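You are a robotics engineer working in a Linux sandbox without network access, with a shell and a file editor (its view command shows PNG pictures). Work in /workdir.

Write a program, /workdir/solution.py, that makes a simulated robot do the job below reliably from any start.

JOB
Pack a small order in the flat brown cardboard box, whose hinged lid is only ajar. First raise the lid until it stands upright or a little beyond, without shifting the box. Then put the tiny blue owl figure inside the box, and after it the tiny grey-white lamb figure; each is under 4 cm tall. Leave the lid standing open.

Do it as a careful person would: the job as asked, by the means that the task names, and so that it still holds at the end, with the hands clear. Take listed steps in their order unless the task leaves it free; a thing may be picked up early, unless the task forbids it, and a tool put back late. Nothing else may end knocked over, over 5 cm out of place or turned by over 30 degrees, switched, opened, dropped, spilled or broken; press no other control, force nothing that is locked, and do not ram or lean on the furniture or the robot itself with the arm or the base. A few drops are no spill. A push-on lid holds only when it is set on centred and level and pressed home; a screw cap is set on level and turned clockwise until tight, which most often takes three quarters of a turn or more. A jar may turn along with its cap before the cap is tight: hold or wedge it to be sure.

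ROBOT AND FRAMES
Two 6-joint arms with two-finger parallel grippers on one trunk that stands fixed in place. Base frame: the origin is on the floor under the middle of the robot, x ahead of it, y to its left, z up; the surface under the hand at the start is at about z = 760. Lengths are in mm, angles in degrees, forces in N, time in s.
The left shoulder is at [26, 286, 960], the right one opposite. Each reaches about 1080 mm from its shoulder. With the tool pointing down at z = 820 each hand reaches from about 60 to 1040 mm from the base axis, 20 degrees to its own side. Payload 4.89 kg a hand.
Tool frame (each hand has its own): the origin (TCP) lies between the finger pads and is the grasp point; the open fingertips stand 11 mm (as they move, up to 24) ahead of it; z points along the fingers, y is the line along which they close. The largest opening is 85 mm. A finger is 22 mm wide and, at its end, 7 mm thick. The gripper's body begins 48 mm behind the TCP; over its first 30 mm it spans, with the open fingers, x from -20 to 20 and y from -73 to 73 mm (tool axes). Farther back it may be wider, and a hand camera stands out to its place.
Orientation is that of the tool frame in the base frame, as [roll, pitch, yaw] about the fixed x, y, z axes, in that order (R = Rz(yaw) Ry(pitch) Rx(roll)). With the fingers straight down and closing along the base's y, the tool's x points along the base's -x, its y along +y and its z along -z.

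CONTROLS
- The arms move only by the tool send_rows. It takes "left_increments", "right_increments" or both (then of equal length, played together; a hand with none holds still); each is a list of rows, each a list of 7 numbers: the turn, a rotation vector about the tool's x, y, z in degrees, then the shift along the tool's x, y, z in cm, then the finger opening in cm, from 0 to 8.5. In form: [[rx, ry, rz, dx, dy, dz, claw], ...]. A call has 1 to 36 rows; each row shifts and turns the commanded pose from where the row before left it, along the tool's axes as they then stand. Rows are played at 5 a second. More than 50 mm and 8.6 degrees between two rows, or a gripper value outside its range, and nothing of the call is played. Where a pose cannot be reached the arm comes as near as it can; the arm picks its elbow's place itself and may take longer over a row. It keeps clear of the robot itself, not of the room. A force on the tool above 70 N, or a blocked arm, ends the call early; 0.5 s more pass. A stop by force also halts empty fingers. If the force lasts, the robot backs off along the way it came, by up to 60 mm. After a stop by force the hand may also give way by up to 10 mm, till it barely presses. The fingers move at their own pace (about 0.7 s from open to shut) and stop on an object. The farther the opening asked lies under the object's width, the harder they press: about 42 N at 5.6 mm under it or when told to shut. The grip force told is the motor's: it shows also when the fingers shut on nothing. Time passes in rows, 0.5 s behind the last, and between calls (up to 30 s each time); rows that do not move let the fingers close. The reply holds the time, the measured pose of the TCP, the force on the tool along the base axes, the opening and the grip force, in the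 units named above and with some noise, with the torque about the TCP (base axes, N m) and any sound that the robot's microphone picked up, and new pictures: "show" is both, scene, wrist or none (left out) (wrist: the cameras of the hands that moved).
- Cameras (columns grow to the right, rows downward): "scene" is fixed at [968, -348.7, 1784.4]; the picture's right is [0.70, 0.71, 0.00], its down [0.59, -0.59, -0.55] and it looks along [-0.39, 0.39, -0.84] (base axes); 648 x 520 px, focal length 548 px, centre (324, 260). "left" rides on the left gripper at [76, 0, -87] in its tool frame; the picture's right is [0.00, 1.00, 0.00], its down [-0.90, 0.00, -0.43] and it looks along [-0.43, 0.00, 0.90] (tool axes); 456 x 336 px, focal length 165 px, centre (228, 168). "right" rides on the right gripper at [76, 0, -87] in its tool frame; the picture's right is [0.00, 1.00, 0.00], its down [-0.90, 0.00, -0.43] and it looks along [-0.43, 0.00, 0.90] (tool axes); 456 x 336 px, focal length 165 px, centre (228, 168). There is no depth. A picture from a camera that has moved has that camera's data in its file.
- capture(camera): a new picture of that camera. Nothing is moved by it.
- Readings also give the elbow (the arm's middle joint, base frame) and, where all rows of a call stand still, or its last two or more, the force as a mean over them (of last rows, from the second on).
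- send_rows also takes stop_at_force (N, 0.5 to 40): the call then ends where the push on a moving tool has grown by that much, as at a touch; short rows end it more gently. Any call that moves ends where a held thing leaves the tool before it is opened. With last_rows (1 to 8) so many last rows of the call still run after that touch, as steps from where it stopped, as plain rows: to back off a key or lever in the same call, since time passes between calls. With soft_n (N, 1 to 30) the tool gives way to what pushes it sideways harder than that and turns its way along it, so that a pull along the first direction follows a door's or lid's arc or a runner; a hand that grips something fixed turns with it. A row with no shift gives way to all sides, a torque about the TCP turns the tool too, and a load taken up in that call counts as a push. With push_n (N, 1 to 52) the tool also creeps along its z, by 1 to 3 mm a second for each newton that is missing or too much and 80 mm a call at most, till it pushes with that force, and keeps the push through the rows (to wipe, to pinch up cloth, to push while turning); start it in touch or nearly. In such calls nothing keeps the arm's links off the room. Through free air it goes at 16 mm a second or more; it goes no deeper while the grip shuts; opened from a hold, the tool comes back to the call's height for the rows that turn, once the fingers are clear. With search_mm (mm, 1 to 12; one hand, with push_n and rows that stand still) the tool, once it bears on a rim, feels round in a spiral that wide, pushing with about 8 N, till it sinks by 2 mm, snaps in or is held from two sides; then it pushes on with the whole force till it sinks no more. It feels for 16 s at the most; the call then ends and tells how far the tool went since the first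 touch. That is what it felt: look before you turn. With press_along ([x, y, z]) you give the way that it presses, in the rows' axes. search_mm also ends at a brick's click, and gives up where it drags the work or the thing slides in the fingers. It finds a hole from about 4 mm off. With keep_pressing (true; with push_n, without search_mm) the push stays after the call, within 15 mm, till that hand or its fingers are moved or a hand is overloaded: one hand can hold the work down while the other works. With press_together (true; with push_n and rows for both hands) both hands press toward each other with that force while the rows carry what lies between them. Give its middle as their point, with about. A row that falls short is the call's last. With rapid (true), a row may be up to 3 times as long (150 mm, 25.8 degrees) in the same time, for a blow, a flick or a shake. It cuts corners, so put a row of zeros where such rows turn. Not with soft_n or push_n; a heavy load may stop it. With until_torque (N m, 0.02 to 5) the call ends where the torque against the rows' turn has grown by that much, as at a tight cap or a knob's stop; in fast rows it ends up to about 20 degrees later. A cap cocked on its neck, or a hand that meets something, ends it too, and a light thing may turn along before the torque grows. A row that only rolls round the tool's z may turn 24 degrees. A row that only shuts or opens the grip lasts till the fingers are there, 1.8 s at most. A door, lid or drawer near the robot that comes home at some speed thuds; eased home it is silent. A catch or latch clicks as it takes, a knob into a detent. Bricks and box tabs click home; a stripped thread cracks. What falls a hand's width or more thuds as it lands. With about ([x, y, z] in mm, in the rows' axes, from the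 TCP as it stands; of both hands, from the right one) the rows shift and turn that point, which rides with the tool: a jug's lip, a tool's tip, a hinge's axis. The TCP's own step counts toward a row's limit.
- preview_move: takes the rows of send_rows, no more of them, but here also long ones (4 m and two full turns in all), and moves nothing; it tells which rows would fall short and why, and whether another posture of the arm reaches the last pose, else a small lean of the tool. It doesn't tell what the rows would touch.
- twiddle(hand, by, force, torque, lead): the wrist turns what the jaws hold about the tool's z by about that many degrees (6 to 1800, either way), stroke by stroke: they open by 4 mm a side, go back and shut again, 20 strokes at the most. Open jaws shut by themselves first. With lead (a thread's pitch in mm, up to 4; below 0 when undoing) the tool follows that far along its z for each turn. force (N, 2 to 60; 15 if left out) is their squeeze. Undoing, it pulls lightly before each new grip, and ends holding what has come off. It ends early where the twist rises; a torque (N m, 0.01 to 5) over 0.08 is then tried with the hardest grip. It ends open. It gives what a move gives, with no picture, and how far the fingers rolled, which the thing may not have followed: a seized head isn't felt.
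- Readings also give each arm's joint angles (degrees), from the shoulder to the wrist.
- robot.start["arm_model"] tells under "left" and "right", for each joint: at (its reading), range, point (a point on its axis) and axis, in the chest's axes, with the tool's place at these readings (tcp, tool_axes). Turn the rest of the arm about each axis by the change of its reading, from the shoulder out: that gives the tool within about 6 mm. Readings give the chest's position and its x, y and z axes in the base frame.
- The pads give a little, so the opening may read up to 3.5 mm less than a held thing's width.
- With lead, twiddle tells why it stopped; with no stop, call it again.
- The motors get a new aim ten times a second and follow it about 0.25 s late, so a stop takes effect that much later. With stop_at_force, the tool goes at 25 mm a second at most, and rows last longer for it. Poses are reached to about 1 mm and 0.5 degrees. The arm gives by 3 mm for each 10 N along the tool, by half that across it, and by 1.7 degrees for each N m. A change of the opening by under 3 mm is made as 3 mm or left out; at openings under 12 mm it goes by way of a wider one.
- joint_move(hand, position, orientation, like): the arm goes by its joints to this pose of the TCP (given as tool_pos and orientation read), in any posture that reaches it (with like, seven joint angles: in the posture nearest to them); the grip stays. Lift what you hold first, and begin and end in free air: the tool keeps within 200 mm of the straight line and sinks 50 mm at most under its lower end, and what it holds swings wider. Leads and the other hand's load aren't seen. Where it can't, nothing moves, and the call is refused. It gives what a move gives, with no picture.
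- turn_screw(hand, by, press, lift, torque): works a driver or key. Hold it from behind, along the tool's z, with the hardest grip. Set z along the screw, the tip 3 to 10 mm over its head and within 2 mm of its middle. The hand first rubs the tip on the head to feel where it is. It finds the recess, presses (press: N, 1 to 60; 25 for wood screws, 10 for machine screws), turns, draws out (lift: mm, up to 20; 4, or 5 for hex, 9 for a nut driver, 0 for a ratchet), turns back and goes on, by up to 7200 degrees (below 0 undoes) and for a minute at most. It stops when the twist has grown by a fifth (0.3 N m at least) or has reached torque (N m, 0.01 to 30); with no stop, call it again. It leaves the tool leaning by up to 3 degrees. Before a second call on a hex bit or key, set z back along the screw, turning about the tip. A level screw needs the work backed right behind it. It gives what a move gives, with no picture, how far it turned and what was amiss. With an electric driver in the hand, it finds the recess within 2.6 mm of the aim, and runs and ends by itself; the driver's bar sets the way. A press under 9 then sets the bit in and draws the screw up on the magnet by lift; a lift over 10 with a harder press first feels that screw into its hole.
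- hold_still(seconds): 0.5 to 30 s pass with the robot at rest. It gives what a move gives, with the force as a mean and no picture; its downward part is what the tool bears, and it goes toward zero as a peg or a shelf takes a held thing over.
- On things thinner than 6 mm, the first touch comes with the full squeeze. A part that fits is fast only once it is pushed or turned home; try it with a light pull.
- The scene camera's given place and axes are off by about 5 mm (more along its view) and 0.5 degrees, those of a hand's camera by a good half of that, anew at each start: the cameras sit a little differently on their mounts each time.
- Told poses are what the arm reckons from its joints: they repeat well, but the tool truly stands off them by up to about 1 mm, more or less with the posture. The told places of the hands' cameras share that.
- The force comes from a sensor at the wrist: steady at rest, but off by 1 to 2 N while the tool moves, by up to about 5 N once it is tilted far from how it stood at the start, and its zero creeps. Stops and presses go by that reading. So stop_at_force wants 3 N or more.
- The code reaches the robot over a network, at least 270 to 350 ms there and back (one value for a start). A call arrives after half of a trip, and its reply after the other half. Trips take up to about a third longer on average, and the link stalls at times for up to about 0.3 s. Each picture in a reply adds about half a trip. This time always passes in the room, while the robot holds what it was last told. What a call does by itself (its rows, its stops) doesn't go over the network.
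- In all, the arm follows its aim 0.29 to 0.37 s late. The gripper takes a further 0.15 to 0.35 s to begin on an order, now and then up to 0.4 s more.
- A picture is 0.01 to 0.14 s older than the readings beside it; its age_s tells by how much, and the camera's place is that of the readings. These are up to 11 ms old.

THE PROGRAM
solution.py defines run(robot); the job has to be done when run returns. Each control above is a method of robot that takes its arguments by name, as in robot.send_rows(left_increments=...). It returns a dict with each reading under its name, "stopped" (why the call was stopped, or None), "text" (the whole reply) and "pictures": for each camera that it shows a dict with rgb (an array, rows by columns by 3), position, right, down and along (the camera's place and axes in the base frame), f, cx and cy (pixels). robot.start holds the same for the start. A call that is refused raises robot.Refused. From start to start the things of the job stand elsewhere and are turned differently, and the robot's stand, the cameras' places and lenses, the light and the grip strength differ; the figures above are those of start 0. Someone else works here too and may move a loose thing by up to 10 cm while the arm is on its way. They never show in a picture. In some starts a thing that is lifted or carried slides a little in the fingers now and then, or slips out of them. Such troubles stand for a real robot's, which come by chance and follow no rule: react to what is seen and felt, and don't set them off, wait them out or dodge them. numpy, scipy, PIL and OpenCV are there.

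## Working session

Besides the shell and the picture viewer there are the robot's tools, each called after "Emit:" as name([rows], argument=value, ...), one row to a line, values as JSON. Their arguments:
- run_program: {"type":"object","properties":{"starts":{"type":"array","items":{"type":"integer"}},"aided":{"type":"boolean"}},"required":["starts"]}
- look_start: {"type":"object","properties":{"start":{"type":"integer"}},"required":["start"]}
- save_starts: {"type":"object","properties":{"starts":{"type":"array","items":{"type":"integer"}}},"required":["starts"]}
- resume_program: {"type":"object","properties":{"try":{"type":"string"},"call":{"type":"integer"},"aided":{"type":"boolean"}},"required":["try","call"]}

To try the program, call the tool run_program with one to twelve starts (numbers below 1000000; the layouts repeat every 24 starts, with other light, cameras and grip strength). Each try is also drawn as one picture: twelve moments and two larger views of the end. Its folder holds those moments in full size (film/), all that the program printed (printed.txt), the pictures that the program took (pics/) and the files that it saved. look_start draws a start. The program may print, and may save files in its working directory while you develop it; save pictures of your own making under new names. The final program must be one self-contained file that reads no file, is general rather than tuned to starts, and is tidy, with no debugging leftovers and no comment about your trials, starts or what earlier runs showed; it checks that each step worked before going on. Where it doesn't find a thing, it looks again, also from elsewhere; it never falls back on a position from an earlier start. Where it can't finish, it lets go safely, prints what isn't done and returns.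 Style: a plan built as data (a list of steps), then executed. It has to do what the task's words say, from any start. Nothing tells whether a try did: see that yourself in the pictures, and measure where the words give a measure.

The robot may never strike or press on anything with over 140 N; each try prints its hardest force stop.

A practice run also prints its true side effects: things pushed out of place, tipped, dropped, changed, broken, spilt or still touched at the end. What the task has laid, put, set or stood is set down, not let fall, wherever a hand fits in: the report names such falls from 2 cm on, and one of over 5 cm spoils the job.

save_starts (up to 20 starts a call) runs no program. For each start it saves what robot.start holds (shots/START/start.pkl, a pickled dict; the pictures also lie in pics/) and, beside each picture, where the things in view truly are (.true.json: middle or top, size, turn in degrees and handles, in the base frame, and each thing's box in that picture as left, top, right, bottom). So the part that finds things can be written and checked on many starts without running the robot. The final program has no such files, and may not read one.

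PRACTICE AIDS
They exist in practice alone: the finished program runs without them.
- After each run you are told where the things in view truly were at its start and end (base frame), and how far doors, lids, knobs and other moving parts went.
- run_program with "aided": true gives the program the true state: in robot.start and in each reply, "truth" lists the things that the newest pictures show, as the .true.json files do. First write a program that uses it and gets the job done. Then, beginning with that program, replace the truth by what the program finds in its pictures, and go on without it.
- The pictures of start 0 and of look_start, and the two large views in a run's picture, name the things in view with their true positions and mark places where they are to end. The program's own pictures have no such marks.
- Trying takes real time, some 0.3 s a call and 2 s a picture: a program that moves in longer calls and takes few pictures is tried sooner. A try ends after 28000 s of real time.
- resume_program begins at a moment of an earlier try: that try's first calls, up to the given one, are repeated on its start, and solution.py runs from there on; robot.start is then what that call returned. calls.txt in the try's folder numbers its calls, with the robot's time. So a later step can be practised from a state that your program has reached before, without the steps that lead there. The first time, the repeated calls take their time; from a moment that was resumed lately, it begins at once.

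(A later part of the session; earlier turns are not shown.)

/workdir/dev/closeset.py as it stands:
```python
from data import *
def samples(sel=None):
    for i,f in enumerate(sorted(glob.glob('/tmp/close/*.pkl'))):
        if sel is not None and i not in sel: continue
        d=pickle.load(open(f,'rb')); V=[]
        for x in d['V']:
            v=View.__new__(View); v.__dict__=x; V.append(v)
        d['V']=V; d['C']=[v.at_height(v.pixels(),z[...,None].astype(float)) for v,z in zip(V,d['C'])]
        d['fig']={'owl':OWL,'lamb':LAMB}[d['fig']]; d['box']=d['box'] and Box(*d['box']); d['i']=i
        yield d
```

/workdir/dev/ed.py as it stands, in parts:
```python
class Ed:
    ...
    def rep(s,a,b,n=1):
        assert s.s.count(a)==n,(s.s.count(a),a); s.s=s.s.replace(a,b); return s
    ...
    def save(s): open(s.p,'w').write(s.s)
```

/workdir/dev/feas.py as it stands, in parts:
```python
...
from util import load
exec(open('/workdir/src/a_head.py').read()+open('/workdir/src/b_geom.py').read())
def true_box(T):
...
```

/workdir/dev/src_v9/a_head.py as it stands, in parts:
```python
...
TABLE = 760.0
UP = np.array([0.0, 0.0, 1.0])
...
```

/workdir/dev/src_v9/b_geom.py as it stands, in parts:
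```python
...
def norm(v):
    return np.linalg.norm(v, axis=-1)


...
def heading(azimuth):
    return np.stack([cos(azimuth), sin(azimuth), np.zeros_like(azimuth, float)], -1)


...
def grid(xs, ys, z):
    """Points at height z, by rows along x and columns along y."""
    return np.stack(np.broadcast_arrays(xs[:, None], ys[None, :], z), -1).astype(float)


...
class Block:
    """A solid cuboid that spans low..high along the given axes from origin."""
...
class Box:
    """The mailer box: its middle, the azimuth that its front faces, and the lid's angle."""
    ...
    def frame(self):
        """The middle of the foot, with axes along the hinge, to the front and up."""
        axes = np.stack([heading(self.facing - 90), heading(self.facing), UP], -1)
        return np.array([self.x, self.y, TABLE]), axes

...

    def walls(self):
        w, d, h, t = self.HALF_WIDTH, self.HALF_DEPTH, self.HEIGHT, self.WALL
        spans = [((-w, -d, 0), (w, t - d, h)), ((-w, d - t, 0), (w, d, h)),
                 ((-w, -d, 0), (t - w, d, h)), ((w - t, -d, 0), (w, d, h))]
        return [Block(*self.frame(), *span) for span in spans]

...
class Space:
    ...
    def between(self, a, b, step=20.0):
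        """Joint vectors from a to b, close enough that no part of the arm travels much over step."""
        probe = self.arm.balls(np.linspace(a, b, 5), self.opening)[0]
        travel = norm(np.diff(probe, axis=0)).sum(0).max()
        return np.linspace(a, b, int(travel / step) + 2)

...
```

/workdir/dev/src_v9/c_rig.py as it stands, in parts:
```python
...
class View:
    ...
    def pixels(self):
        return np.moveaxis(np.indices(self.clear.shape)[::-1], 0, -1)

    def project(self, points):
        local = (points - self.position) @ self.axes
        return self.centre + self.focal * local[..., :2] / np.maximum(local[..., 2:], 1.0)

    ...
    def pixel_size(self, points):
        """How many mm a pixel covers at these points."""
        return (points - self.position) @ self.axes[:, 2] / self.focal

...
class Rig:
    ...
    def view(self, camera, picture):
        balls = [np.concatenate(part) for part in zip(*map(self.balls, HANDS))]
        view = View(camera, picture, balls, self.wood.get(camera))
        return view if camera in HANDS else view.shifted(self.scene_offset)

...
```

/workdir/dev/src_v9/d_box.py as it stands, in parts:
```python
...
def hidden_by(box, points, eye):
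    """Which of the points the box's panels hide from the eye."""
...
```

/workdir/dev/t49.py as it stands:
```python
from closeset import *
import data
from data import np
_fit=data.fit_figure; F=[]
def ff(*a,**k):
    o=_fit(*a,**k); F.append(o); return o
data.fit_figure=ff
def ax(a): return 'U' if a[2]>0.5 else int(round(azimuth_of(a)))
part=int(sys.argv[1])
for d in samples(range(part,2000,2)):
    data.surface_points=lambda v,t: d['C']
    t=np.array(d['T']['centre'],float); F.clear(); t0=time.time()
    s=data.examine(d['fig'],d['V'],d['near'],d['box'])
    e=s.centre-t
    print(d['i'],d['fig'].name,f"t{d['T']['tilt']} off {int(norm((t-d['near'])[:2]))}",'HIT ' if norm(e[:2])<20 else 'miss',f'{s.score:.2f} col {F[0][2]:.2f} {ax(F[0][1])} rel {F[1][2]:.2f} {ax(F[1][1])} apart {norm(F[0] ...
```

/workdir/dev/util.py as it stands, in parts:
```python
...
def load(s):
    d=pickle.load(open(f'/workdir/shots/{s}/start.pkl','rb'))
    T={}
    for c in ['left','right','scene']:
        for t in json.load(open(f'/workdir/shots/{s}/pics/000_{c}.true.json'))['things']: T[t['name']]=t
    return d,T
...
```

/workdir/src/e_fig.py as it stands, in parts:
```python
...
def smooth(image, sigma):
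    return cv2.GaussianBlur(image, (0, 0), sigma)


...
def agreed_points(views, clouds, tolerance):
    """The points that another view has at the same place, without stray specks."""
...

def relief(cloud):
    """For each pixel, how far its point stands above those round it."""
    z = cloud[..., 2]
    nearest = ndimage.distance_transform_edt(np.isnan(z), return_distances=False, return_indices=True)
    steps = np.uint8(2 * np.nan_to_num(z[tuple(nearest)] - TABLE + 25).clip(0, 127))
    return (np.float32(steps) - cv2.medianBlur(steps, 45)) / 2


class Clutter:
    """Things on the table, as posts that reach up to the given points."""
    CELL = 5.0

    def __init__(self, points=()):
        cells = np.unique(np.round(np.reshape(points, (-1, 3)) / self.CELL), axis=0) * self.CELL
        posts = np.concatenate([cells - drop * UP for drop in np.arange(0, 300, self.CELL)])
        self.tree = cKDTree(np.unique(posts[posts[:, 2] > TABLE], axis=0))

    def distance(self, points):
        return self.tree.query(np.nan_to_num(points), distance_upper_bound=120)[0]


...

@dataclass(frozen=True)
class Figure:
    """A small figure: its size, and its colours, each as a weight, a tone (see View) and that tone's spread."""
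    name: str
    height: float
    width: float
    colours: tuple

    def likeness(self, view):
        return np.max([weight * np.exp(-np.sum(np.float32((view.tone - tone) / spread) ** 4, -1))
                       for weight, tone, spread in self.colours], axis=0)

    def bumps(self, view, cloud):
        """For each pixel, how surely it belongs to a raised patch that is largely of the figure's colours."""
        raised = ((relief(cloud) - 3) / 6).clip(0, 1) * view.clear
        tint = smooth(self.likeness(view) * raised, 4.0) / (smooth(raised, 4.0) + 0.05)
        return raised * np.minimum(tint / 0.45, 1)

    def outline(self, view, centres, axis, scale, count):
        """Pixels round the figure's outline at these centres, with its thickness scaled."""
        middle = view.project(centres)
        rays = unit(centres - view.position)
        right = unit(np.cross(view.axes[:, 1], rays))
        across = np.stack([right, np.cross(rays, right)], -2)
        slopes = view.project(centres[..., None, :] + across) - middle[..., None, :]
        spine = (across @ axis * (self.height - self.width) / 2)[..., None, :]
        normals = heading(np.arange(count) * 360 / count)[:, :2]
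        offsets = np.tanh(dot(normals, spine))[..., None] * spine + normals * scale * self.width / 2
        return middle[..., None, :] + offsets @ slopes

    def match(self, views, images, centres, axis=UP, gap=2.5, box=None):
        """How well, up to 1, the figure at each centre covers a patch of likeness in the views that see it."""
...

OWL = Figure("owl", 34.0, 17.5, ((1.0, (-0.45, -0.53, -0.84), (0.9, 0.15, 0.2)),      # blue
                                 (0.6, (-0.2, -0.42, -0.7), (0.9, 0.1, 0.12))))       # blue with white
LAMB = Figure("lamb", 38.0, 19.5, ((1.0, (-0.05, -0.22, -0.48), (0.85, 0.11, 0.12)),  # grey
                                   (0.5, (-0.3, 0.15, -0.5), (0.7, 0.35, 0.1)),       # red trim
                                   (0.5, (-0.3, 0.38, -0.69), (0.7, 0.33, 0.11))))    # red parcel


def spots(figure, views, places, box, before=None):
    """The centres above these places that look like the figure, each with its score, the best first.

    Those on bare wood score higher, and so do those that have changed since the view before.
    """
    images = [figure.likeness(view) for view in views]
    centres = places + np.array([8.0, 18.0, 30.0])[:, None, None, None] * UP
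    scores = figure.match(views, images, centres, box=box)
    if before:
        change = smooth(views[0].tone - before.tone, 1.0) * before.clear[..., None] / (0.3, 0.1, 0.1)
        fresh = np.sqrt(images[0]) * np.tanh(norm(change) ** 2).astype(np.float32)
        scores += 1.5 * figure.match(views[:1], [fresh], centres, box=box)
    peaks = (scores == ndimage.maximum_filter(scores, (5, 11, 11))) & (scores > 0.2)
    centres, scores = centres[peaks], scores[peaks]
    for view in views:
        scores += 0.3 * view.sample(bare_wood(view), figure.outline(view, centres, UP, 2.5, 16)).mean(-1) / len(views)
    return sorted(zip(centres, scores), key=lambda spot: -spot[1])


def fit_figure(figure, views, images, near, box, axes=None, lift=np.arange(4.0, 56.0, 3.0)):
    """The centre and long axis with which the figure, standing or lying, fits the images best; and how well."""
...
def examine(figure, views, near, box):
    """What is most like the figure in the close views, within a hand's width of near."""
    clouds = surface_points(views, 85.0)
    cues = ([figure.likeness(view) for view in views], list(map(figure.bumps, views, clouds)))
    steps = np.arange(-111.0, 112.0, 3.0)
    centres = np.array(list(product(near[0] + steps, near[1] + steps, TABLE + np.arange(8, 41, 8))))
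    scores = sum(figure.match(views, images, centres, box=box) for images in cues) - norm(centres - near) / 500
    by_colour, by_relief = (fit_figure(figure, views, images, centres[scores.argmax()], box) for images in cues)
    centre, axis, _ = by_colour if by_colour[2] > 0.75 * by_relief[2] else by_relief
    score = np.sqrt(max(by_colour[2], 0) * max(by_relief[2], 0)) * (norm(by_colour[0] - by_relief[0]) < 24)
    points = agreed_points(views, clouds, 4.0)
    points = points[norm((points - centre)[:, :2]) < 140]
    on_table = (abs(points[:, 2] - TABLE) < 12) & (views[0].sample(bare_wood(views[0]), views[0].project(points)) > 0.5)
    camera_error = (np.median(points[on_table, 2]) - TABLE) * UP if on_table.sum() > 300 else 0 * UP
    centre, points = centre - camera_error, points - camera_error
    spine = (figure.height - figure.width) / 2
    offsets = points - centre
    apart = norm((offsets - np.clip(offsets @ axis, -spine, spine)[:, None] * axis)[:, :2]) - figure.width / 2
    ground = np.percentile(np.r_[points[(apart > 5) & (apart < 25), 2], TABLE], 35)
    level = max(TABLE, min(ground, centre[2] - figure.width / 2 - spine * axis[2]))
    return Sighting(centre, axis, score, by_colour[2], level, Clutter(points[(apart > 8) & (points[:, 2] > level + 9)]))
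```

View /tmp/a.png

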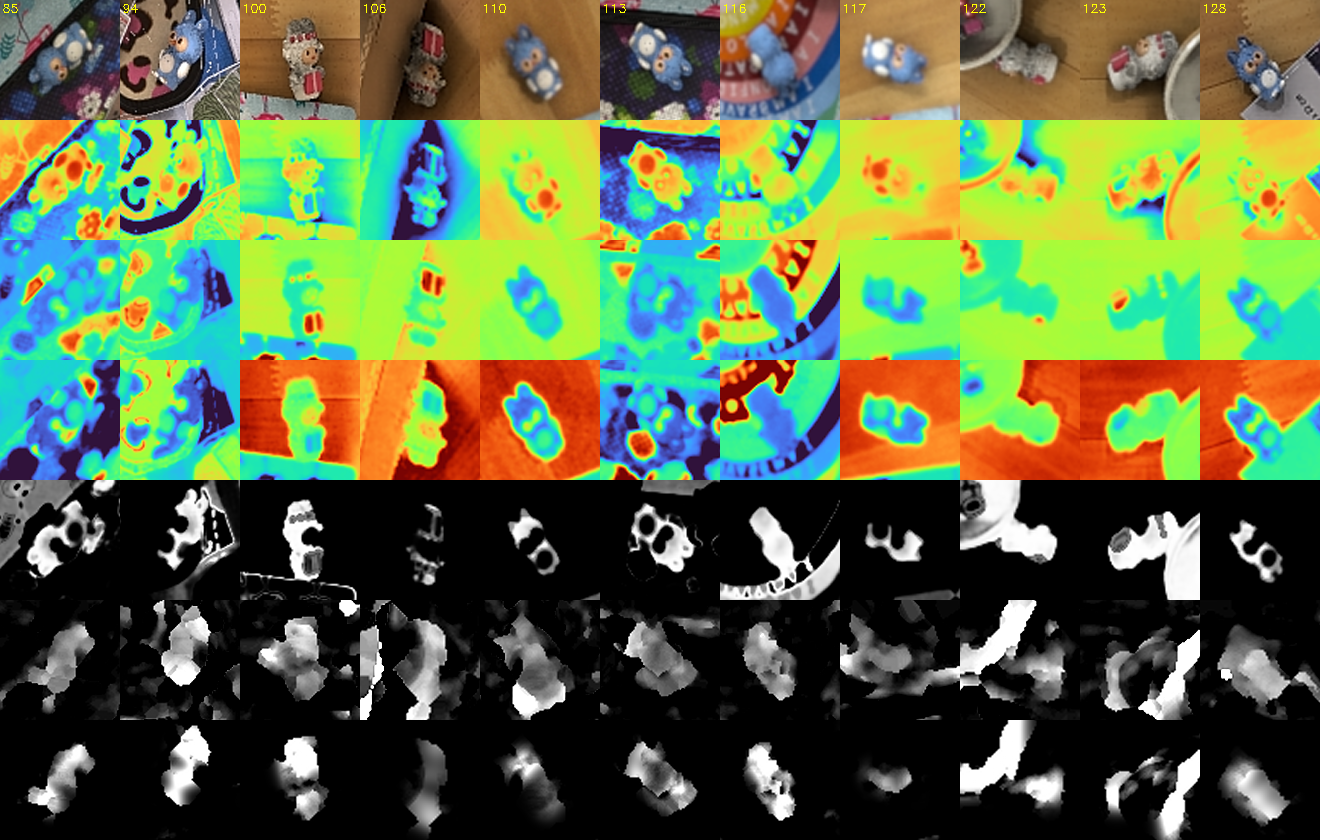

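```bash
cd /workdir/dev && cat > t53.py <<'E'
from closeset import *
for d in samples([106,110,117,128,85,94,100]):
    fig,V=d['fig'],d['V']; t=np.array(d['T']['centre'],float)
    T=[]
    for v in V:
        if hidden_by(d['box'],t,v.position): continue
        r=norm(v.pixels()-v.project(t))*v.pixel_size(t)
        m=(r<(16 if d['i'] in(106,110,117,100) else 8))&(v.tone[...,2]<-0.24)&(fig.likeness(v)<0.4)
        T.append(v.tone[m])
    T=np.concatenate(T).astype(np.float32)
    _,lab,cen=cv2.kmeans(T*np.float32([0.3,1,1]),4,None,(3,50,1e-3),5,cv2.KMEANS_PP_CENTERS)
    print(d['i'],fig.name,len(T),' | '.join(f"{(lab==j).sum()} {T[lab[:,0]==j].mean(0).round(2)} ±{T[lab[:,0]==j].std(0).round(2)}" for j in range(4)))
E
python t53.py
```

```text
85 owl 300 34 [-0.22 -0.24 -0.63] ±[0.19 0.06 0.08] | 132 [ 0.36 -0.3  -0.63] ±[0.15 0.04 0.05] | 61 [ 0.09 -0.07 -0.42] ±[0.17 0.04 0.05] | 73 [ 0.3  -0.16 -0.5 ] ±[0.17 0.03 0.05]
94 owl 312 71 [-0.26 -0.3  -0.67] ±[0.28 0.04 0.05] | 71 [-0.08 -0.11 -0.46] ±[0.24 0.05 0.05] | 84 [ 0.11 -0.25 -0.57] ±[0.15 0.04 0.04] | 86 [ 0.52 -0.34 -0.61] ±[0.07 0.01 0.02]
100 lamb 435 45 [-0.49  0.24 -0.59] ±[0.26 0.09 0.04] | 285 [-0.26 -0.08 -0.32] ±[0.25 0.04 0.04] | 63 [-0.07 -0.09 -0.54] ±[0.16 0.08 0.03] | 42 [-0.91  0.6  -0.68] ±[0.07 0.09 0.05]
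106 lamb 1058 587 [-0.9  -0.1  -0.36] ±[0.26 0.06 0.07] | 145 [-1.33  0.6  -0.6 ] ±[0.26 0.09 0.05] | 137 [-1.01  0.27 -0.51] ±[0.28 0.1  0.06] | 189 [-1.77 -0.07 -0.33] ±[0.39 0.09 0.05]
110 owl 1178 336 [-0.05 -0.28 -0.67] ±[0.19 0.04 0.05] | 303 [ 0.03 -0.17 -0.52] ±[0.19 0.04 0.05] | 325 [ 0.43 -0.29 -0.58] ±[0.13 0.03 0.04] | 214 [-0.09 -0.09 -0.36] ±[0.2  0.03 0.06]
117 owl 1268 365 [ 0.03 -0.16 -0.5 ] ±[0.17 0.04 0.05] | 371 [-0.03 -0.28 -0.65] ±[0.17 0.04 0.04] | 296 [ 0.42 -0.28 -0.55] ±[0.13 0.03 0.03] | 236 [-0.07 -0.09 -0.34] ±[0.2  0.04 0.06]
128 owl 277 100 [ 0.04 -0.19 -0.5 ] ±[0.14 0.03 0.04] | 49 [ 0.15 -0.29 -0.63] ±[0.13 0.03 0.04] | 82 [-0.03 -0.11 -0.39] ±[0.13 0.03 0.05] | 46 [-0.24 -0.27 -0.62] ±[0.12 0.04 0.04]
```

```bash
cd /workdir/dev && python - <<'E'
from ed import Ed
e=Ed('src/e_fig.py')
e.between('''@dataclass(frozen=True)
class Figure:''','    def outline(','''@dataclass(frozen=True)
class Colour:
    """A tone (see View) with its spread, and how much it counts."""
    weight: float
    tone: tuple
    spread: tuple

    def __call__(self, view):
        return self.weight * np.exp(-np.sum(np.float32((view.tone - self.tone) / self.spread) ** 4, -1))


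@dataclass(frozen=True)
class Figure:
    """A small figure: its size, the colours of its body, and the range of those on its front."""
    name: str
    height: float
    width: float
    colours: tuple
    markings: Colour

    def likeness(self, view):
        return np.max([colour(view) for colour in self.colours], axis=0)

    def silhouette(self, view, near):
        """The likeness as seen from close by, with the markings that lie right beside the body's colours."""
        body = self.likeness(view)
        beside = np.minimum(smooth(body ** 2, 5 / view.pixel_size(near)) / 0.12, 1)
        return np.maximum(body, self.markings(view) * beside)

''')
e.between('OWL = Figure(','def spots(','''OWL = Figure("owl", 34.0, 17.5,
             (Colour(1.0, (-0.45, -0.53, -0.84), (0.9, 0.15, 0.2)),      # blue
              Colour(0.6, (-0.2, -0.42, -0.7), (0.9, 0.1, 0.12))),       # blue with white
             Colour(0.8, (0.1, -0.2, -0.52), (0.7, 0.2, 0.2)))           # face and belly
LAMB = Figure("lamb", 38.0, 19.5,
              (Colour(1.0, (-0.05, -0.22, -0.48), (0.85, 0.11, 0.12)),   # grey
               Colour(0.7, (-1.0, -0.1, -0.37), (0.6, 0.1, 0.1)),        # grey in the shade
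               Colour(0.5, (-0.3, 0.15, -0.5), (0.7, 0.35, 0.1))),       # red trim
              Colour(0.8, (-0.5, 0.25, -0.52), (1.2, 0.5, 0.26)))        # face and parcel


''')
e.between('def relief(cloud):','class Clutter:','''def bumps(cloud, likeness):
    """For each pixel, how surely it belongs to a patch that stands above its surroundings and has the likeness."""
    z = cloud[..., 2]
    nearest = ndimage.distance_transform_edt(np.isnan(z), return_distances=False, return_indices=True)
    steps = np.uint8(2 * np.nan_to_num(z[tuple(nearest)] - TABLE + 25).clip(0, 127))
    relief = (np.float32(steps) - cv2.medianBlur(steps, 45)) / 2
    raised = ((relief - 3) / 6).clip(0, 1)
    return raised * np.minimum(smooth(likeness * raised, 4.0) / (smooth(raised, 4.0) + 0.05) / 0.5, 1)


''')
e.between('    cues = (','    points = agreed_points(views, clouds, 4.0)','''    shapes = [figure.silhouette(view, near) * view.clear for view in views]
    cues = (shapes, list(map(bumps, clouds, shapes)))
    steps = np.arange(-111.0, 112.0, 3.0)
    centres = np.array(list(product(near[0] + steps, near[1] + steps, TABLE + np.arange(8, 41, 8))))
    centres = centres[box.body().distance(centres) > 0]
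    scores = sum(figure.match(views, images, centres, box=box) for images in cues) - norm(centres - near) / 500
    by_colour, by_relief = (fit_figure(figure, views, images, centres[scores.argmax()], box) for images in cues)
    centre, axis, _ = by_colour if by_colour[2] > 0.75 * by_relief[2] else by_relief
    score = np.cbrt(by_colour[2] ** 2 * by_relief[2]) * (norm(by_colour[0] - by_relief[0]) < 24)
''')
e.save()
b=Ed('src/b_geom.py')
b.rep('''    def walls(self):
''','''    def body(self):
        w, d = self.HALF_WIDTH, self.HALF_DEPTH
        return Block(*self.frame(), (-w, -d, 0), (w, d, self.HEIGHT))

    def walls(self):
''')
b.save()
c=Ed('dev/closeset.py').rep("d['box']=d['box'] and Box(*d['box'])","d['box']=Box(*(d['box'] or (505,-137,257,100)))").save()
E
cat > run49.sh <<'E'
export OMP_NUM_THREADS=1 OPENBLAS_NUM_THREADS=1; (python t49.py 0 > /tmp/o0 &  python t49.py 1 > /tmp/o1; wait); sort -n /tmp/o0 /tmp/o1 | sed 's/ [0-9.]*s$//' > /tmp/o
grep -v "t0 .*HIT" /tmp/o | grep HIT; echo; grep miss /tmp/o | awk '$7>0.25 || $5<100'; echo; grep "t0 .*HIT" /tmp/o | awk '{k=$2$(NF-2); n[k]++; if(!(k in m)||$7<m[k])m[k]=$7; s[k]+=$7; c[k]+=$9} END{for(k in n)print k,n[k],"min",m[k],"mean",s[k]/n[k],"col",c[k]/n[k]}'
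E
bash run49.sh
```

```text
0 owl t85 off 0 HIT  0.44 col 0.32 105 rel 0.83 105 apart 2 [-1, -2, 1] 105 lev 773
31 lamb t87 off 2 HIT  0.63 col 0.68 165 rel 0.54 165 apart 9 [1, -4, 5] 165 lev 760
52 owl t82 off 2 HIT  0.39 col 0.45 60 rel 0.29 45 apart 3 [0, -1, 4] 60 lev 763
54 lamb t83 off 101 HIT  0.50 col 0.45 15 rel 0.61 U apart 8 [-7, -4, 2] U lev 766
55 lamb t83 off 114 HIT  0.43 col 0.34 15 rel 0.70 30 apart 5 [-5, 0, -1] 30 lev 769
56 lamb t83 off 114 HIT  0.00 col 0.35 15 rel 0.42 30 apart 24 [0, 0, 1] 15 lev 772
59 lamb t83 off 25 HIT  0.45 col 0.36 15 rel 0.72 15 apart 7 [0, -4, -2] 15 lev 769
68 lamb t83 off 120 HIT  0.34 col 0.22 30 rel 0.86 0 apart 15 [0, -4, 0] 0 lev 771
71 lamb t83 off 56 HIT  0.47 col 0.38 15 rel 0.69 30 apart 7 [-4, -2, 5] 30 lev 770
73 owl t92 off 16 HIT  0.52 col 0.42 0 rel 0.76 0 apart 4 [-1, 1, 7] 0 lev 769
75 owl t92 off 59 HIT  0.57 col 0.49 0 rel 0.78 0 apart 2 [0, 2, 4] 0 lev 770
76 owl t92 off 118 HIT  0.34 col 0.37 0 rel 0.30 U apart 7 [-1, 6, 7] 0 lev 769
78 lamb t87 off 5 HIT  0.59 col 0.64 105 rel 0.50 105 apart 5 [0, 1, 5] 105 lev 760
80 owl t88 off 3 HIT  0.62 col 0.69 0 rel 0.50 0 apart 11 [0, -2, 2] 0 lev 760
81 owl t88 off 5 HIT  0.63 col 0.69 0 rel 0.53 15 apart 4 [2, -1, 2] 0 lev 760
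84 owl t4 off 11 HIT  0.68 col 0.63 U rel 0.80 U apart 3 [-3, 1, -3] U lev 760
85 owl t93 off 25 HIT  0.47 col 0.39 U rel 0.68 105 apart 13 [1, 3, 1] 105 lev 769
86 owl t93 off 2 HIT  0.51 col 0.43 90 rel 0.73 90 apart 10 [-3, 1, 6] 90 lev 771
87 owl t99 off 22 HIT  0.38 col 0.34 90 rel 0.47 105 apart 4 [-3, 1, 4] 105 lev 765
88 owl t94 off 2 HIT  0.46 col 0.36 105 rel 0.74 105 apart 4 [1, 0, 1] 105 lev 765
92 owl t100 off 14 HIT  0.60 col 0.54 120 rel 0.75 120 apart 3 [-3, 1, 3] 120 lev 766
93 owl t85 off 12 HIT  0.63 col 0.68 135 rel 0.56 135 apart 7 [-7, -1, 4] 135 lev 760
94 owl t90 off 16 HIT  0.49 col 0.39 120 rel 0.78 120 apart 3 [-4, 5, 6] 120 lev 775
96 owl t94 off 20 HIT  0.68 col 0.62 135 rel 0.83 135 apart 1 [2, 1, 3] 135 lev 767
97 owl t83 off 8 HIT  0.52 col 0.43 135 rel 0.78 135 apart 4 [3, 4, 2] 135 lev 771
98 owl t60 off 5 HIT  0.51 col 0.45 165 rel 0.65 150 apart 3 [1, 2, 3] 150 lev 761
100 lamb t87 off 1 HIT  0.69 col 0.66 15 rel 0.73 15 apart 4 [-1, 1, 5] 15 lev 761
104 lamb t87 off 100 HIT  0.40 col 0.38 120 rel 0.45 120 apart 10 [3, -2, -2] 120 lev 760
105 lamb t87 off 98 HIT  0.46 col 0.43 120 rel 0.54 U apart 8 [-3, -2, 1] 120 lev 760
106 lamb t87 off 0 HIT  0.49 col 0.53 120 rel 0.41 U apart 15 [4, 3, 5] 120 lev 760
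110 owl t88 off 20 HIT  0.51 col 0.51 105 rel 0.51 105 apart 4 [3, -1, 2] 105 lev 760
111 owl t88 off 79 HIT  0.40 col 0.42 90 rel 0.37 90 apart 18 [-1, 1, 0] 90 lev 760
112 owl t87 off 5 HIT  0.68 col 0.77 30 rel 0.54 30 apart 7 [-3, 0, 3] 30 lev 760
113 owl t82 off 15 HIT  0.49 col 0.43 45 rel 0.65 45 apart 6 [-2, -2, 4] 45 lev 768
114 owl t93 off 4 HIT  0.53 col 0.44 90 rel 0.77 30 apart 10 [0, -2, 4] 30 lev 768
116 owl t89 off 15 HIT  0.45 col 0.35 30 rel 0.73 30 apart 3 [0, -7, 0] 30 lev 761
117 owl t87 off 21 HIT  0.48 col 0.49 75 rel 0.47 U apart 7 [1, -2, 6] 75 lev 760
120 owl t85 off 4 HIT  0.60 col 0.68 105 rel 0.47 120 apart 13 [-2, -4, 4] 105 lev 760
122 lamb t84 off 16 HIT  0.53 col 0.47 150 rel 0.66 U apart 11 [3, -16, -1] U lev 760
123 lamb t85 off 15 HIT  0.37 col 0.35 U rel 0.40 U apart 8 [7, -8, -5] U lev 760
124 lamb t85 off 100 HIT  0.40 col 0.35 165 rel 0.51 U apart 11 [7, -14, 1] U lev 760
128 owl t97 off 16 HIT  0.51 col 0.47 30 rel 0.63 30 apart 6 [5, -3, 7] 30 lev 760
129 owl t97 off 81 HIT  0.45 col 0.36 45 rel 0.68 30 apart 5 [2, -2, 6] 30 lev 760
131 owl t85 off 6 HIT  0.52 col 0.72 45 rel 0.26 45 apart 8 [-4, 2, 6] 45 lev 766
132 owl t85 off 111 HIT  0.76 col 0.89 45 rel 0.55 U apart 11 [5, 2, 5] 45 lev 765

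34 lamb t0 off 475 miss 0.29 col 0.59 U rel 0.07 U apart 18 [719, 487, 764] U lev 760
61 lamb t83 off 340 miss 0.31 col 0.25 120 rel 0.48 30 apart 8 [785, 86, 776] 30 lev 766
62 lamb t83 off 149 miss 0.28 col 0.20 165 rel 0.55 60 apart 17 [814, 270, 773] 60 lev 763
107 lamb t87 off 369 miss 0.29 col 0.25 165 rel 0.41 60 apart 16 [811, 221, 776] 60 lev 763
125 lamb t85 off 139 miss 0.29 col 0.24 45 rel 0.41 U apart 13 [797, -7, 770] U lev 760

owlU 31 min 0.63 mean 0.757097 col 0.753871
lambU 28 min 0.66 mean 0.789643 col 0.869643
```

```bash
cd /workdir/dev && cat > t54.py <<'E'
from closeset import *
def fit(figure,views,images,near,box,gap):
    images=[smooth(np.float32(im),1.5/v.pixel_size(near)) for im,v in zip(images,views)]
    axes=[UP,*heading(np.arange(0,180,15))]
    steps=np.arange(-18,19,3.0)
    centres=np.array(list(product(near[0]+steps,near[1]+steps,TABLE+np.arange(4.,56,3))))
    rough=centres[figure.match(views,images,centres,box=box).argmax()]
    steps=np.arange(-7.5,8.0,2.5)
    centres=rough+np.array(list(product(steps,steps,1.5*steps)))
    scores=np.array([figure.match(views,images,centres,axis,gap,box) for axis in axes])
    best=scores.max(1).argmax()
    w=np.exp((scores[best]-scores.max())/0.02)
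    return w@centres/w.sum(),axes[best],scores.max()
def peaks(fig,V,cues,near,box):
    st=np.arange(-111,112,3.0)
    centres=grid(near[0]+st,near[1]+st,TABLE)+np.array([8.,16,24,32,40])[:,None,None,None]*UP
    s=sum(fig.match(V,I,centres,box=box) for I in cues)*(box.body().distance(centres)>0)
    pk=(s==ndimage.maximum_filter(s,(9,15,15)))&(s>0.3)
    return sorted(zip(centres[pk],s[pk]),key=lambda x:-x[1])
if __name__=='__main__':
  part=int(sys.argv[1]); R=[]
  for d in samples(range(part,2000,2)):
    fig,V,box=d['fig'],d['V'],d['box']; t=np.array(d['T']['centre'],float); near=d['near']
    K=[fig.likeness(v)*v.clear for v in V]; S=[fig.silhouette(v,near)*v.clear for v in V]; B=list(map(bumps,d['C'],S))
    cues=dict(K=K,S=S,B=B,SB=[(a+b)/2 for a,b in zip(S,B)],KB=[(a+b)/2 for a,b in zip(K,B)],KS=[(a+b)/2 for a,b in zip(K,S)],KSB=[(a+b+2*c)/4 for a,b,c in zip(K,S,B)])
    P=peaks(fig,V,(S,B),near,box)
    cands=[('TP',c) for c,s in P if norm((c-t)[:2])<25][:1]*int(norm((t-near)[:2])<60)+[('FP',c) for c,s in P if norm((c-t)[:2])>40][:(1 if d['T']['tilt']==0 and norm((t-near)[:2])<60 else 2)]
    if d['T']['tilt']==0 and d['i']%3: cands=[c for c in cands if c[0]=='FP']
    for kind,c in cands:
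        R.append(dict(i=d['i'],fig=fig.name,kind=kind,c=c,t=t,tilt=d['T']['tilt'],F={(k,g):fit(fig,V,I,c,box,g) for k,I in cues.items() for g in (1.5,1.9)}))
  pickle.dump(R,open(f'/tmp/R{part}.pkl','wb'))
E
export OMP_NUM_THREADS=1 OPENBLAS_NUM_THREADS=1; time (python t54.py 0 &  python t54.py 1; wait)
cat > t55.py <<'E'
import pickle,numpy as np
R=sorted(pickle.load(open('/tmp/R0.pkl','rb'))+pickle.load(open('/tmp/R1.pkl','rb')),key=lambda r:r['i'])
def rep(name,f):
    for fig in ('owl','lamb'):
        tp=np.sort([f(lambda k,g:max(r['F'][k,g][2],0)) for r in R if r['kind']=='TP' and r['fig']==fig]); fp=np.sort([f(lambda k,g:max(r['F'][k,g][2],0)) for r in R if r['kind']=='FP' and r['fig']==fig])[::-1]
        print(f'{name:18}' if fig=='owl' else '  |',fig,'TP',tp[:4].round(2),'FP',fp[:3].round(2),end='')
    print()
for g in (1.5,1.9):
    for k in ('K','S','B','SB','KB','KSB'): rep(f'{k} {g}',lambda s:s(k,g))
    rep(f'sqrt(S B) {g}',lambda s:np.sqrt(s('S',g)*s('B',g)))
    rep(f'sqrt(KS B) {g}',lambda s:np.sqrt(s('KS',g)*s('B',g)))
    rep(f'sqrt(mx B) {g}',lambda s:np.sqrt(max(s('S',g),s('K',g))*s('B',g)))
    rep(f'cbrt(mx2 B) {g}',lambda s:np.cbrt(max(s('S',g),s('K',g))**2*s('B',g)))
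    rep(f'cbrt(K S B) {g}',lambda s:np.cbrt(s('S',g)*s('K',g)*s('B',g)))
    rep(f'cbrt(KS2 B) {g}',lambda s:np.cbrt(s('KS',g)**2*s('B',g)))
print([sum(r['kind']==k and r['fig']==f for r in R) for k in('TP','FP') for f in('owl','lamb')])
E
python t55.py
```

```text
K 1.5              owl TP [0.3  0.32 0.37 0.38] FP [0.48 0.45 0.44]  | lamb TP [0.3  0.36 0.4  0.41] FP [0.6  0.58 0.58]
S 1.5              owl TP [0.31 0.33 0.35 0.35] FP [0.36 0.35 0.35]  | lamb TP [0.35 0.36 0.37 0.46] FP [0.59 0.57 0.57]
B 1.5              owl TP [0.26 0.28 0.47 0.48] FP [0.26 0.26 0.25]  | lamb TP [0.39 0.42 0.5  0.53] FP [0.55 0.53 0.47]
SB 1.5             owl TP [0.35 0.4  0.42 0.43] FP [0.23 0.21 0.21]  | lamb TP [0.34 0.4  0.51 0.52] FP [0.34 0.34 0.33]
KB 1.5             owl TP [0.37 0.4  0.41 0.42] FP [0.26 0.25 0.22]  | lamb TP [0.29 0.35 0.48 0.5 ] FP [0.36 0.33 0.31]
KSB 1.5            owl TP [0.38 0.41 0.43 0.44] FP [0.22 0.22 0.2 ]  | lamb TP [0.3  0.36 0.5  0.53] FP [0.36 0.33 0.32]
sqrt(S B) 1.5      owl TP [0.36 0.4  0.43 0.47] FP [0.28 0.27 0.27]  | lamb TP [0.37 0.47 0.5  0.5 ] FP [0.39 0.36 0.36]
sqrt(KS B) 1.5     owl TP [0.41 0.43 0.45 0.46] FP [0.29 0.27 0.26]  | lamb TP [0.34 0.38 0.52 0.52] FP [0.4  0.37 0.36]
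sqrt(mx B) 1.5     owl TP [0.44 0.47 0.47 0.49] FP [0.31 0.28 0.27]  | lamb TP [0.38 0.47 0.52 0.54] FP [0.41 0.4  0.39]
cbrt(mx2 B) 1.5    owl TP [0.43 0.46 0.47 0.49] FP [0.35 0.31 0.28]  | lamb TP [0.37 0.48 0.49 0.49] FP [0.42 0.39 0.38]
cbrt(K S B) 1.5    owl TP [0.42 0.44 0.45 0.45] FP [0.33 0.27 0.27]  | lamb TP [0.37 0.41 0.47 0.47] FP [0.4  0.37 0.36]
cbrt(KS2 B) 1.5    owl TP [0.39 0.44 0.45 0.45] FP [0.32 0.27 0.27]  | lamb TP [0.32 0.37 0.47 0.48] FP [0.4  0.36 0.36]
K 1.9              owl TP [0.31 0.38 0.4  0.42] FP [0.61 0.51 0.49]  | lamb TP [0.36 0.4  0.43 0.46] FP [0.63 0.62 0.62]
S 1.9              owl TP [0.4  0.41 0.41 0.43] FP [0.44 0.43 0.43]  | lamb TP [0.37 0.39 0.48 0.48] FP [0.65 0.63 0.62]
B 1.9              owl TP [0.29 0.31 0.54 0.54] FP [0.28 0.27 0.26]  | lamb TP [0.41 0.63 0.7  0.71] FP [0.64 0.61 0.56]
SB 1.9             owl TP [0.44 0.47 0.52 0.53] FP [0.25 0.24 0.24]  | lamb TP [0.42 0.54 0.55 0.59] FP [0.41 0.41 0.37]
KB 1.9             owl TP [0.43 0.44 0.48 0.52] FP [0.31 0.28 0.27]  | lamb TP [0.38 0.47 0.52 0.61] FP [0.44 0.41 0.39]
KSB 1.9            owl TP [0.45 0.46 0.48 0.54] FP [0.27 0.26 0.24]  | lamb TP [0.4  0.51 0.53 0.6 ] FP [0.43 0.41 0.37]
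sqrt(S B) 1.9      owl TP [0.44 0.47 0.53 0.56] FP [0.32 0.32 0.3 ]  | lamb TP [0.44 0.57 0.58 0.58] FP [0.42 0.41 0.41]
sqrt(KS B) 1.9     owl TP [0.47 0.47 0.5  0.52] FP [0.31 0.31 0.31]  | lamb TP [0.39 0.52 0.58 0.59] FP [0.44 0.42 0.42]
sqrt(mx B) 1.9     owl TP [0.47 0.49 0.56 0.57] FP [0.32 0.32 0.32]  | lamb TP [0.44 0.58 0.59 0.61] FP [0.46 0.44 0.43]
cbrt(mx2 B) 1.9    owl TP [0.53 0.53 0.54 0.54] FP [0.36 0.34 0.34]  | lamb TP [0.46 0.52 0.54 0.55] FP [0.47 0.45 0.44]
cbrt(K S B) 1.9    owl TP [0.49 0.51 0.53 0.53] FP [0.35 0.33 0.33]  | lamb TP [0.45 0.51 0.51 0.52] FP [0.43 0.43 0.42]
cbrt(KS2 B) 1.9    owl TP [0.43 0.49 0.51 0.52] FP [0.35 0.33 0.33]  | lamb TP [0.38 0.48 0.52 0.52] FP [0.43 0.42 0.42]
[35, 18, 63, 93]
real	4m21.196s
user	8m7.895s
sys	0m1.037s
```

```bash
cd /workdir/dev && cat > t56.py <<'E'
import pickle,numpy as np
R=sorted(pickle.load(open('/tmp/R0.pkl','rb'))+pickle.load(open('/tmp/R1.pkl','rb')),key=lambda r:r['i'])
def ax(a): return 'U' if a[2]>0.5 else int(round(np.degrees(np.arctan2(a[1],a[0]))))
K=[('K',1.5),('S',1.5),('S',1.9),('SB',1.5),('SB',1.9)]
for r in R:
    if r['kind']=='TP' and r['tilt']>20: print(r['i'],r['fig'],r['tilt'],*[f"| {r['F'][k][2]:.2f} {str(np.round(r['F'][k][0]-r['t']).astype(int).tolist()):13} {ax(r['F'][k][1]):>3}" for k in K])
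for fig in('owl','lamb'):
  for k in K:
    X=[r for r in R if r['kind']=='TP' and r['tilt']<20 and r['fig']==fig]
    E=np.array([r['F'][k][0]-r['t'] for r in X]); print(fig,k,len(X),'U',sum(r['F'][k][1][2]>0.5 for r in X),E.mean(0).round(1),E.std(0).round(1),'min',min(r['F'][k][2] for r in X).round(2))
print([(r['i'],np.round(r['c']).tolist(),round(float(r['F']['SB',1.9][2]),2)) for r in sorted([r for r in R if r['kind']=='FP'],key=lambda r:-r['F']['SB',1.9][2])[:8]])
E
python t56.py
```

```text
0 owl 85 | 0.30 [5, -13, -1]    U | 0.31 [1, -1, 0]    105 | 0.40 [2, 0, -1]    105 | 0.57 [0, -1, -1]   105 | 0.66 [0, -1, -3]   105
31 lamb 87 | 0.53 [1, -2, 2]    165 | 0.68 [1, -4, 2]    165 | 0.77 [2, -3, -1]   165 | 0.59 [-1, -4, 6]   165 | 0.72 [0, -3, 6]    165
52 owl 82 | 0.77 [0, -1, 1]     60 | 0.45 [0, -1, 5]     60 | 0.63 [0, -1, 2]     60 | 0.35 [0, 0, 4]      60 | 0.44 [0, 0, 2]      60
59 lamb 83 | 0.41 [1, 1, -3]     15 | 0.36 [2, 1, -4]     15 | 0.37 [3, 2, -7]     15 | 0.52 [0, -3, 0]     15 | 0.59 [1, -3, -3]    30
71 lamb 83 | 0.40 [-1, -2, 1]     0 | 0.37 [-1, 0, -2]    15 | 0.39 [0, 1, -4]     15 | 0.53 [-3, -2, 3]    30 | 0.60 [-2, -3, 1]    30
73 owl 92 | 0.48 [-1, 1, 1]      0 | 0.42 [-1, 1, 1]      0 | 0.55 [1, 0, 1]       0 | 0.59 [-1, 2, 3]      0 | 0.67 [0, 1, 2]       0
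75 owl 92 | 0.53 [0, 2, 1]       0 | 0.49 [0, 3, 0]       0 | 0.60 [2, 1, -1]    165 | 0.62 [0, 2, 2]       0 | 0.71 [1, 1, 0]       0
78 lamb 87 | 0.50 [0, 1, 2]     105 | 0.63 [0, 1, 2]     105 | 0.72 [1, 2, 0]     105 | 0.57 [0, 1, 4]     105 | 0.74 [0, 1, 3]     105
80 owl 88 | 0.82 [0, -2, 2]     15 | 0.68 [0, -2, 4]      0 | 0.85 [1, -2, 1]     15 | 0.56 [0, -3, 8]      0 | 0.69 [0, -2, 6]     15
81 owl 88 | 0.81 [3, -1, 1]      0 | 0.66 [2, -1, 3]      0 | 0.84 [3, -1, 1]      0 | 0.59 [2, 0, 5]       0 | 0.77 [2, 0, 4]       0
85 owl 93 | 0.45 [-1, -13, -8]   U | 0.37 [-2, -3, -3]   90 | 0.41 [-2, -3, -2]   90 | 0.53 [-2, 1, 3]     90 | 0.64 [0, 1, 1]      90
86 owl 93 | 0.41 [-2, -12, -4]   U | 0.42 [-3, -2, -4]   90 | 0.44 [-2, -3, -6]   90 | 0.61 [-3, 1, 3]     90 | 0.66 [-2, 1, 1]     90
87 owl 99 | 0.54 [-4, 1, 0]    105 | 0.33 [-3, 1, 0]     90 | 0.53 [-4, 1, 0]     90 | 0.40 [-3, 1, 3]     90 | 0.53 [-3, 0, 1]     90
88 owl 94 | 0.49 [-2, 0, 1]    105 | 0.35 [-3, 1, 2]    105 | 0.49 [-3, 0, 1]    105 | 0.52 [0, 0, 1]     105 | 0.63 [0, 0, 0]     105
92 owl 100 | 0.46 [-2, 1, 4]    135 | 0.52 [-2, 2, 2]    120 | 0.50 [0, 1, 1]     120 | 0.64 [-3, 1, 3]    120 | 0.66 [-1, 1, 2]    120
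93 owl 85 | 0.70 [-5, -1, 4]   135 | 0.66 [-7, -1, 6]   135 | 0.77 [-6, 0, 4]    135 | 0.60 [-7, -1, 9]   135 | 0.73 [-7, -1, 8]   135
94 owl 90 | 0.43 [-1, 14, 5]    15 | 0.38 [-4, 4, 9]    120 | 0.43 [-4, 5, 6]    120 | 0.58 [-5, 5, 7]    120 | 0.70 [-4, 5, 5]    120
96 owl 94 | 0.50 [4, -1, -1]   150 | 0.62 [2, 0, 0]     135 | 0.69 [3, 0, -1]    135 | 0.73 [2, 1, 0]     135 | 0.81 [3, 0, -2]    135
97 owl 83 | 0.55 [2, 1, -1]    135 | 0.43 [2, 1, -1]    135 | 0.54 [2, 1, -2]    135 | 0.58 [3, 3, 1]     135 | 0.64 [3, 2, -1]    135
98 owl 60 | 0.62 [1, 2, 2]     165 | 0.45 [1, 2, 2]     165 | 0.64 [2, 2, 5]     165 | 0.58 [2, 2, 4]     165 | 0.73 [3, 1, 3]     165
100 lamb 87 | 0.56 [-2, 0, 2]      0 | 0.65 [-1, 1, 1]     15 | 0.74 [1, 1, -1]     15 | 0.70 [-3, 1, 3]     15 | 0.78 [-2, 1, 2]     15
106 lamb 87 | 0.30 [9, -7, -2]     U | 0.53 [3, 3, 3]     120 | 0.59 [3, 3, 1]     120 | 0.40 [3, -2, -4]   120 | 0.55 [4, -2, -6]   120
110 owl 88 | 0.41 [5, -9, -7]     U | 0.49 [3, -1, -1]   105 | 0.63 [3, 1, -2]    105 | 0.49 [3, -2, 1]    105 | 0.60 [3, -1, 1]    105
112 owl 87 | 0.82 [-2, 0, 0]     30 | 0.77 [-3, 0, 2]     30 | 0.87 [-2, 0, 0]     30 | 0.63 [-4, 0, 4]     30 | 0.76 [-4, 0, 4]     30
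113 owl 82 | 0.53 [5, 10, -3]     U | 0.43 [0, 1, -2]     45 | 0.64 [0, 1, 0]      60 | 0.56 [-2, 0, 1]     45 | 0.74 [-2, 0, 1]     60
114 owl 93 | 0.38 [8, 8, 3]       U | 0.44 [7, -1, -1]    90 | 0.53 [8, -2, -4]    90 | 0.52 [2, -1, 0]     30 | 0.60 [3, -2, -3]    30
116 owl 89 | 0.37 [1, -4, -7]    30 | 0.35 [0, -5, -6]    30 | 0.41 [-3, -6, -6]    U | 0.54 [0, -5, -4]    30 | 0.63 [0, -6, -5]    30
117 owl 87 | 0.41 [6, 5, -6]      U | 0.47 [4, 4, -2]      U | 0.57 [0, -3, -3]    75 | 0.43 [1, -2, 0]     75 | 0.52 [0, -2, -1]    75
120 owl 85 | 0.78 [-1, -5, -6]  105 | 0.68 [-1, -3, -3]  105 | 0.83 [-1, -4, -5]  105 | 0.55 [-1, -3, 2]   105 | 0.68 [-1, -3, 0]   105
122 lamb 84 | 0.47 [-3, -7, 5]   150 | 0.46 [-3, -7, 6]   150 | 0.48 [2, -10, 5]     U | 0.51 [3, -14, 1]     U | 0.54 [4, -15, -1]    U
123 lamb 85 | 0.36 [0, 4, 5]     120 | 0.35 [6, -8, -2]     U | 0.48 [0, -2, 3]    150 | 0.34 [7, -11, -1]    U | 0.42 [0, -4, 4]    135
128 owl 97 | 0.32 [-3, -10, -8]   U | 0.45 [5, -4, -2]    30 | 0.63 [6, -3, -2]    30 | 0.55 [5, -4, 1]     30 | 0.73 [5, -4, -1]    30
131 owl 85 | 0.73 [-4, 0, 4]     45 | 0.71 [-4, 1, 9]     45 | 0.78 [-4, 1, 6]     45 | 0.42 [-4, 1, 10]    45 | 0.47 [-3, 2, 9]     45
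owl ('K', 1.5) 10 U 10 [-0.1  0.   0.8] [2.3 2.6 4.1] min 0.64
owl ('S', 1.5) 10 U 10 [-1.3  0.1  3.3] [1.7 2.4 3.9] min 0.63
owl ('S', 1.9) 10 U 10 [-0.5  0.   1.6] [1.8 2.6 3.8] min 0.73
owl ('SB', 1.5) 10 U 10 [-1.5  0.2  5.9] [1.5 2.4 3.4] min 0.68
owl ('SB', 1.9) 10 U 10 [-0.5  0.1  3.7] [1.6 2.7 3.6] min 0.8
lamb ('K', 1.5) 10 U 10 [ 0.1 -0.7  5.1] [1.6 2.  2.7] min 0.79
lamb ('S', 1.5) 10 U 10 [-0.  -0.6  5.2] [1.5 2.  2.7] min 0.84
lamb ('S', 1.9) 10 U 10 [ 1.  -0.4  2.5] [1.6 1.9 2.9] min 0.89
lamb ('SB', 1.5) 10 U 10 [-0.4 -0.8  8.5] [1.6 2.  2.8] min 0.71
lamb ('SB', 1.9) 10 U 10 [ 0.4 -0.6  6.6] [1.5 2.1 2.7] min 0.84
[(69, [929.0, 62.0, 800.0], 0.41), (61, [786.0, 91.0, 776.0], 0.41), (107, [816.0, 230.0, 768.0], 0.37), (42, [905.0, 18.0, 792.0], 0.36), (90, [943.0, 25.0, 800.0], 0.36), (53, [939.0, 61.0, 800.0], 0.36), (36, [1090.0, 226.0, 800.0], 0.36), (4, [940.0, 26.0, 784.0], 0.35)]
```

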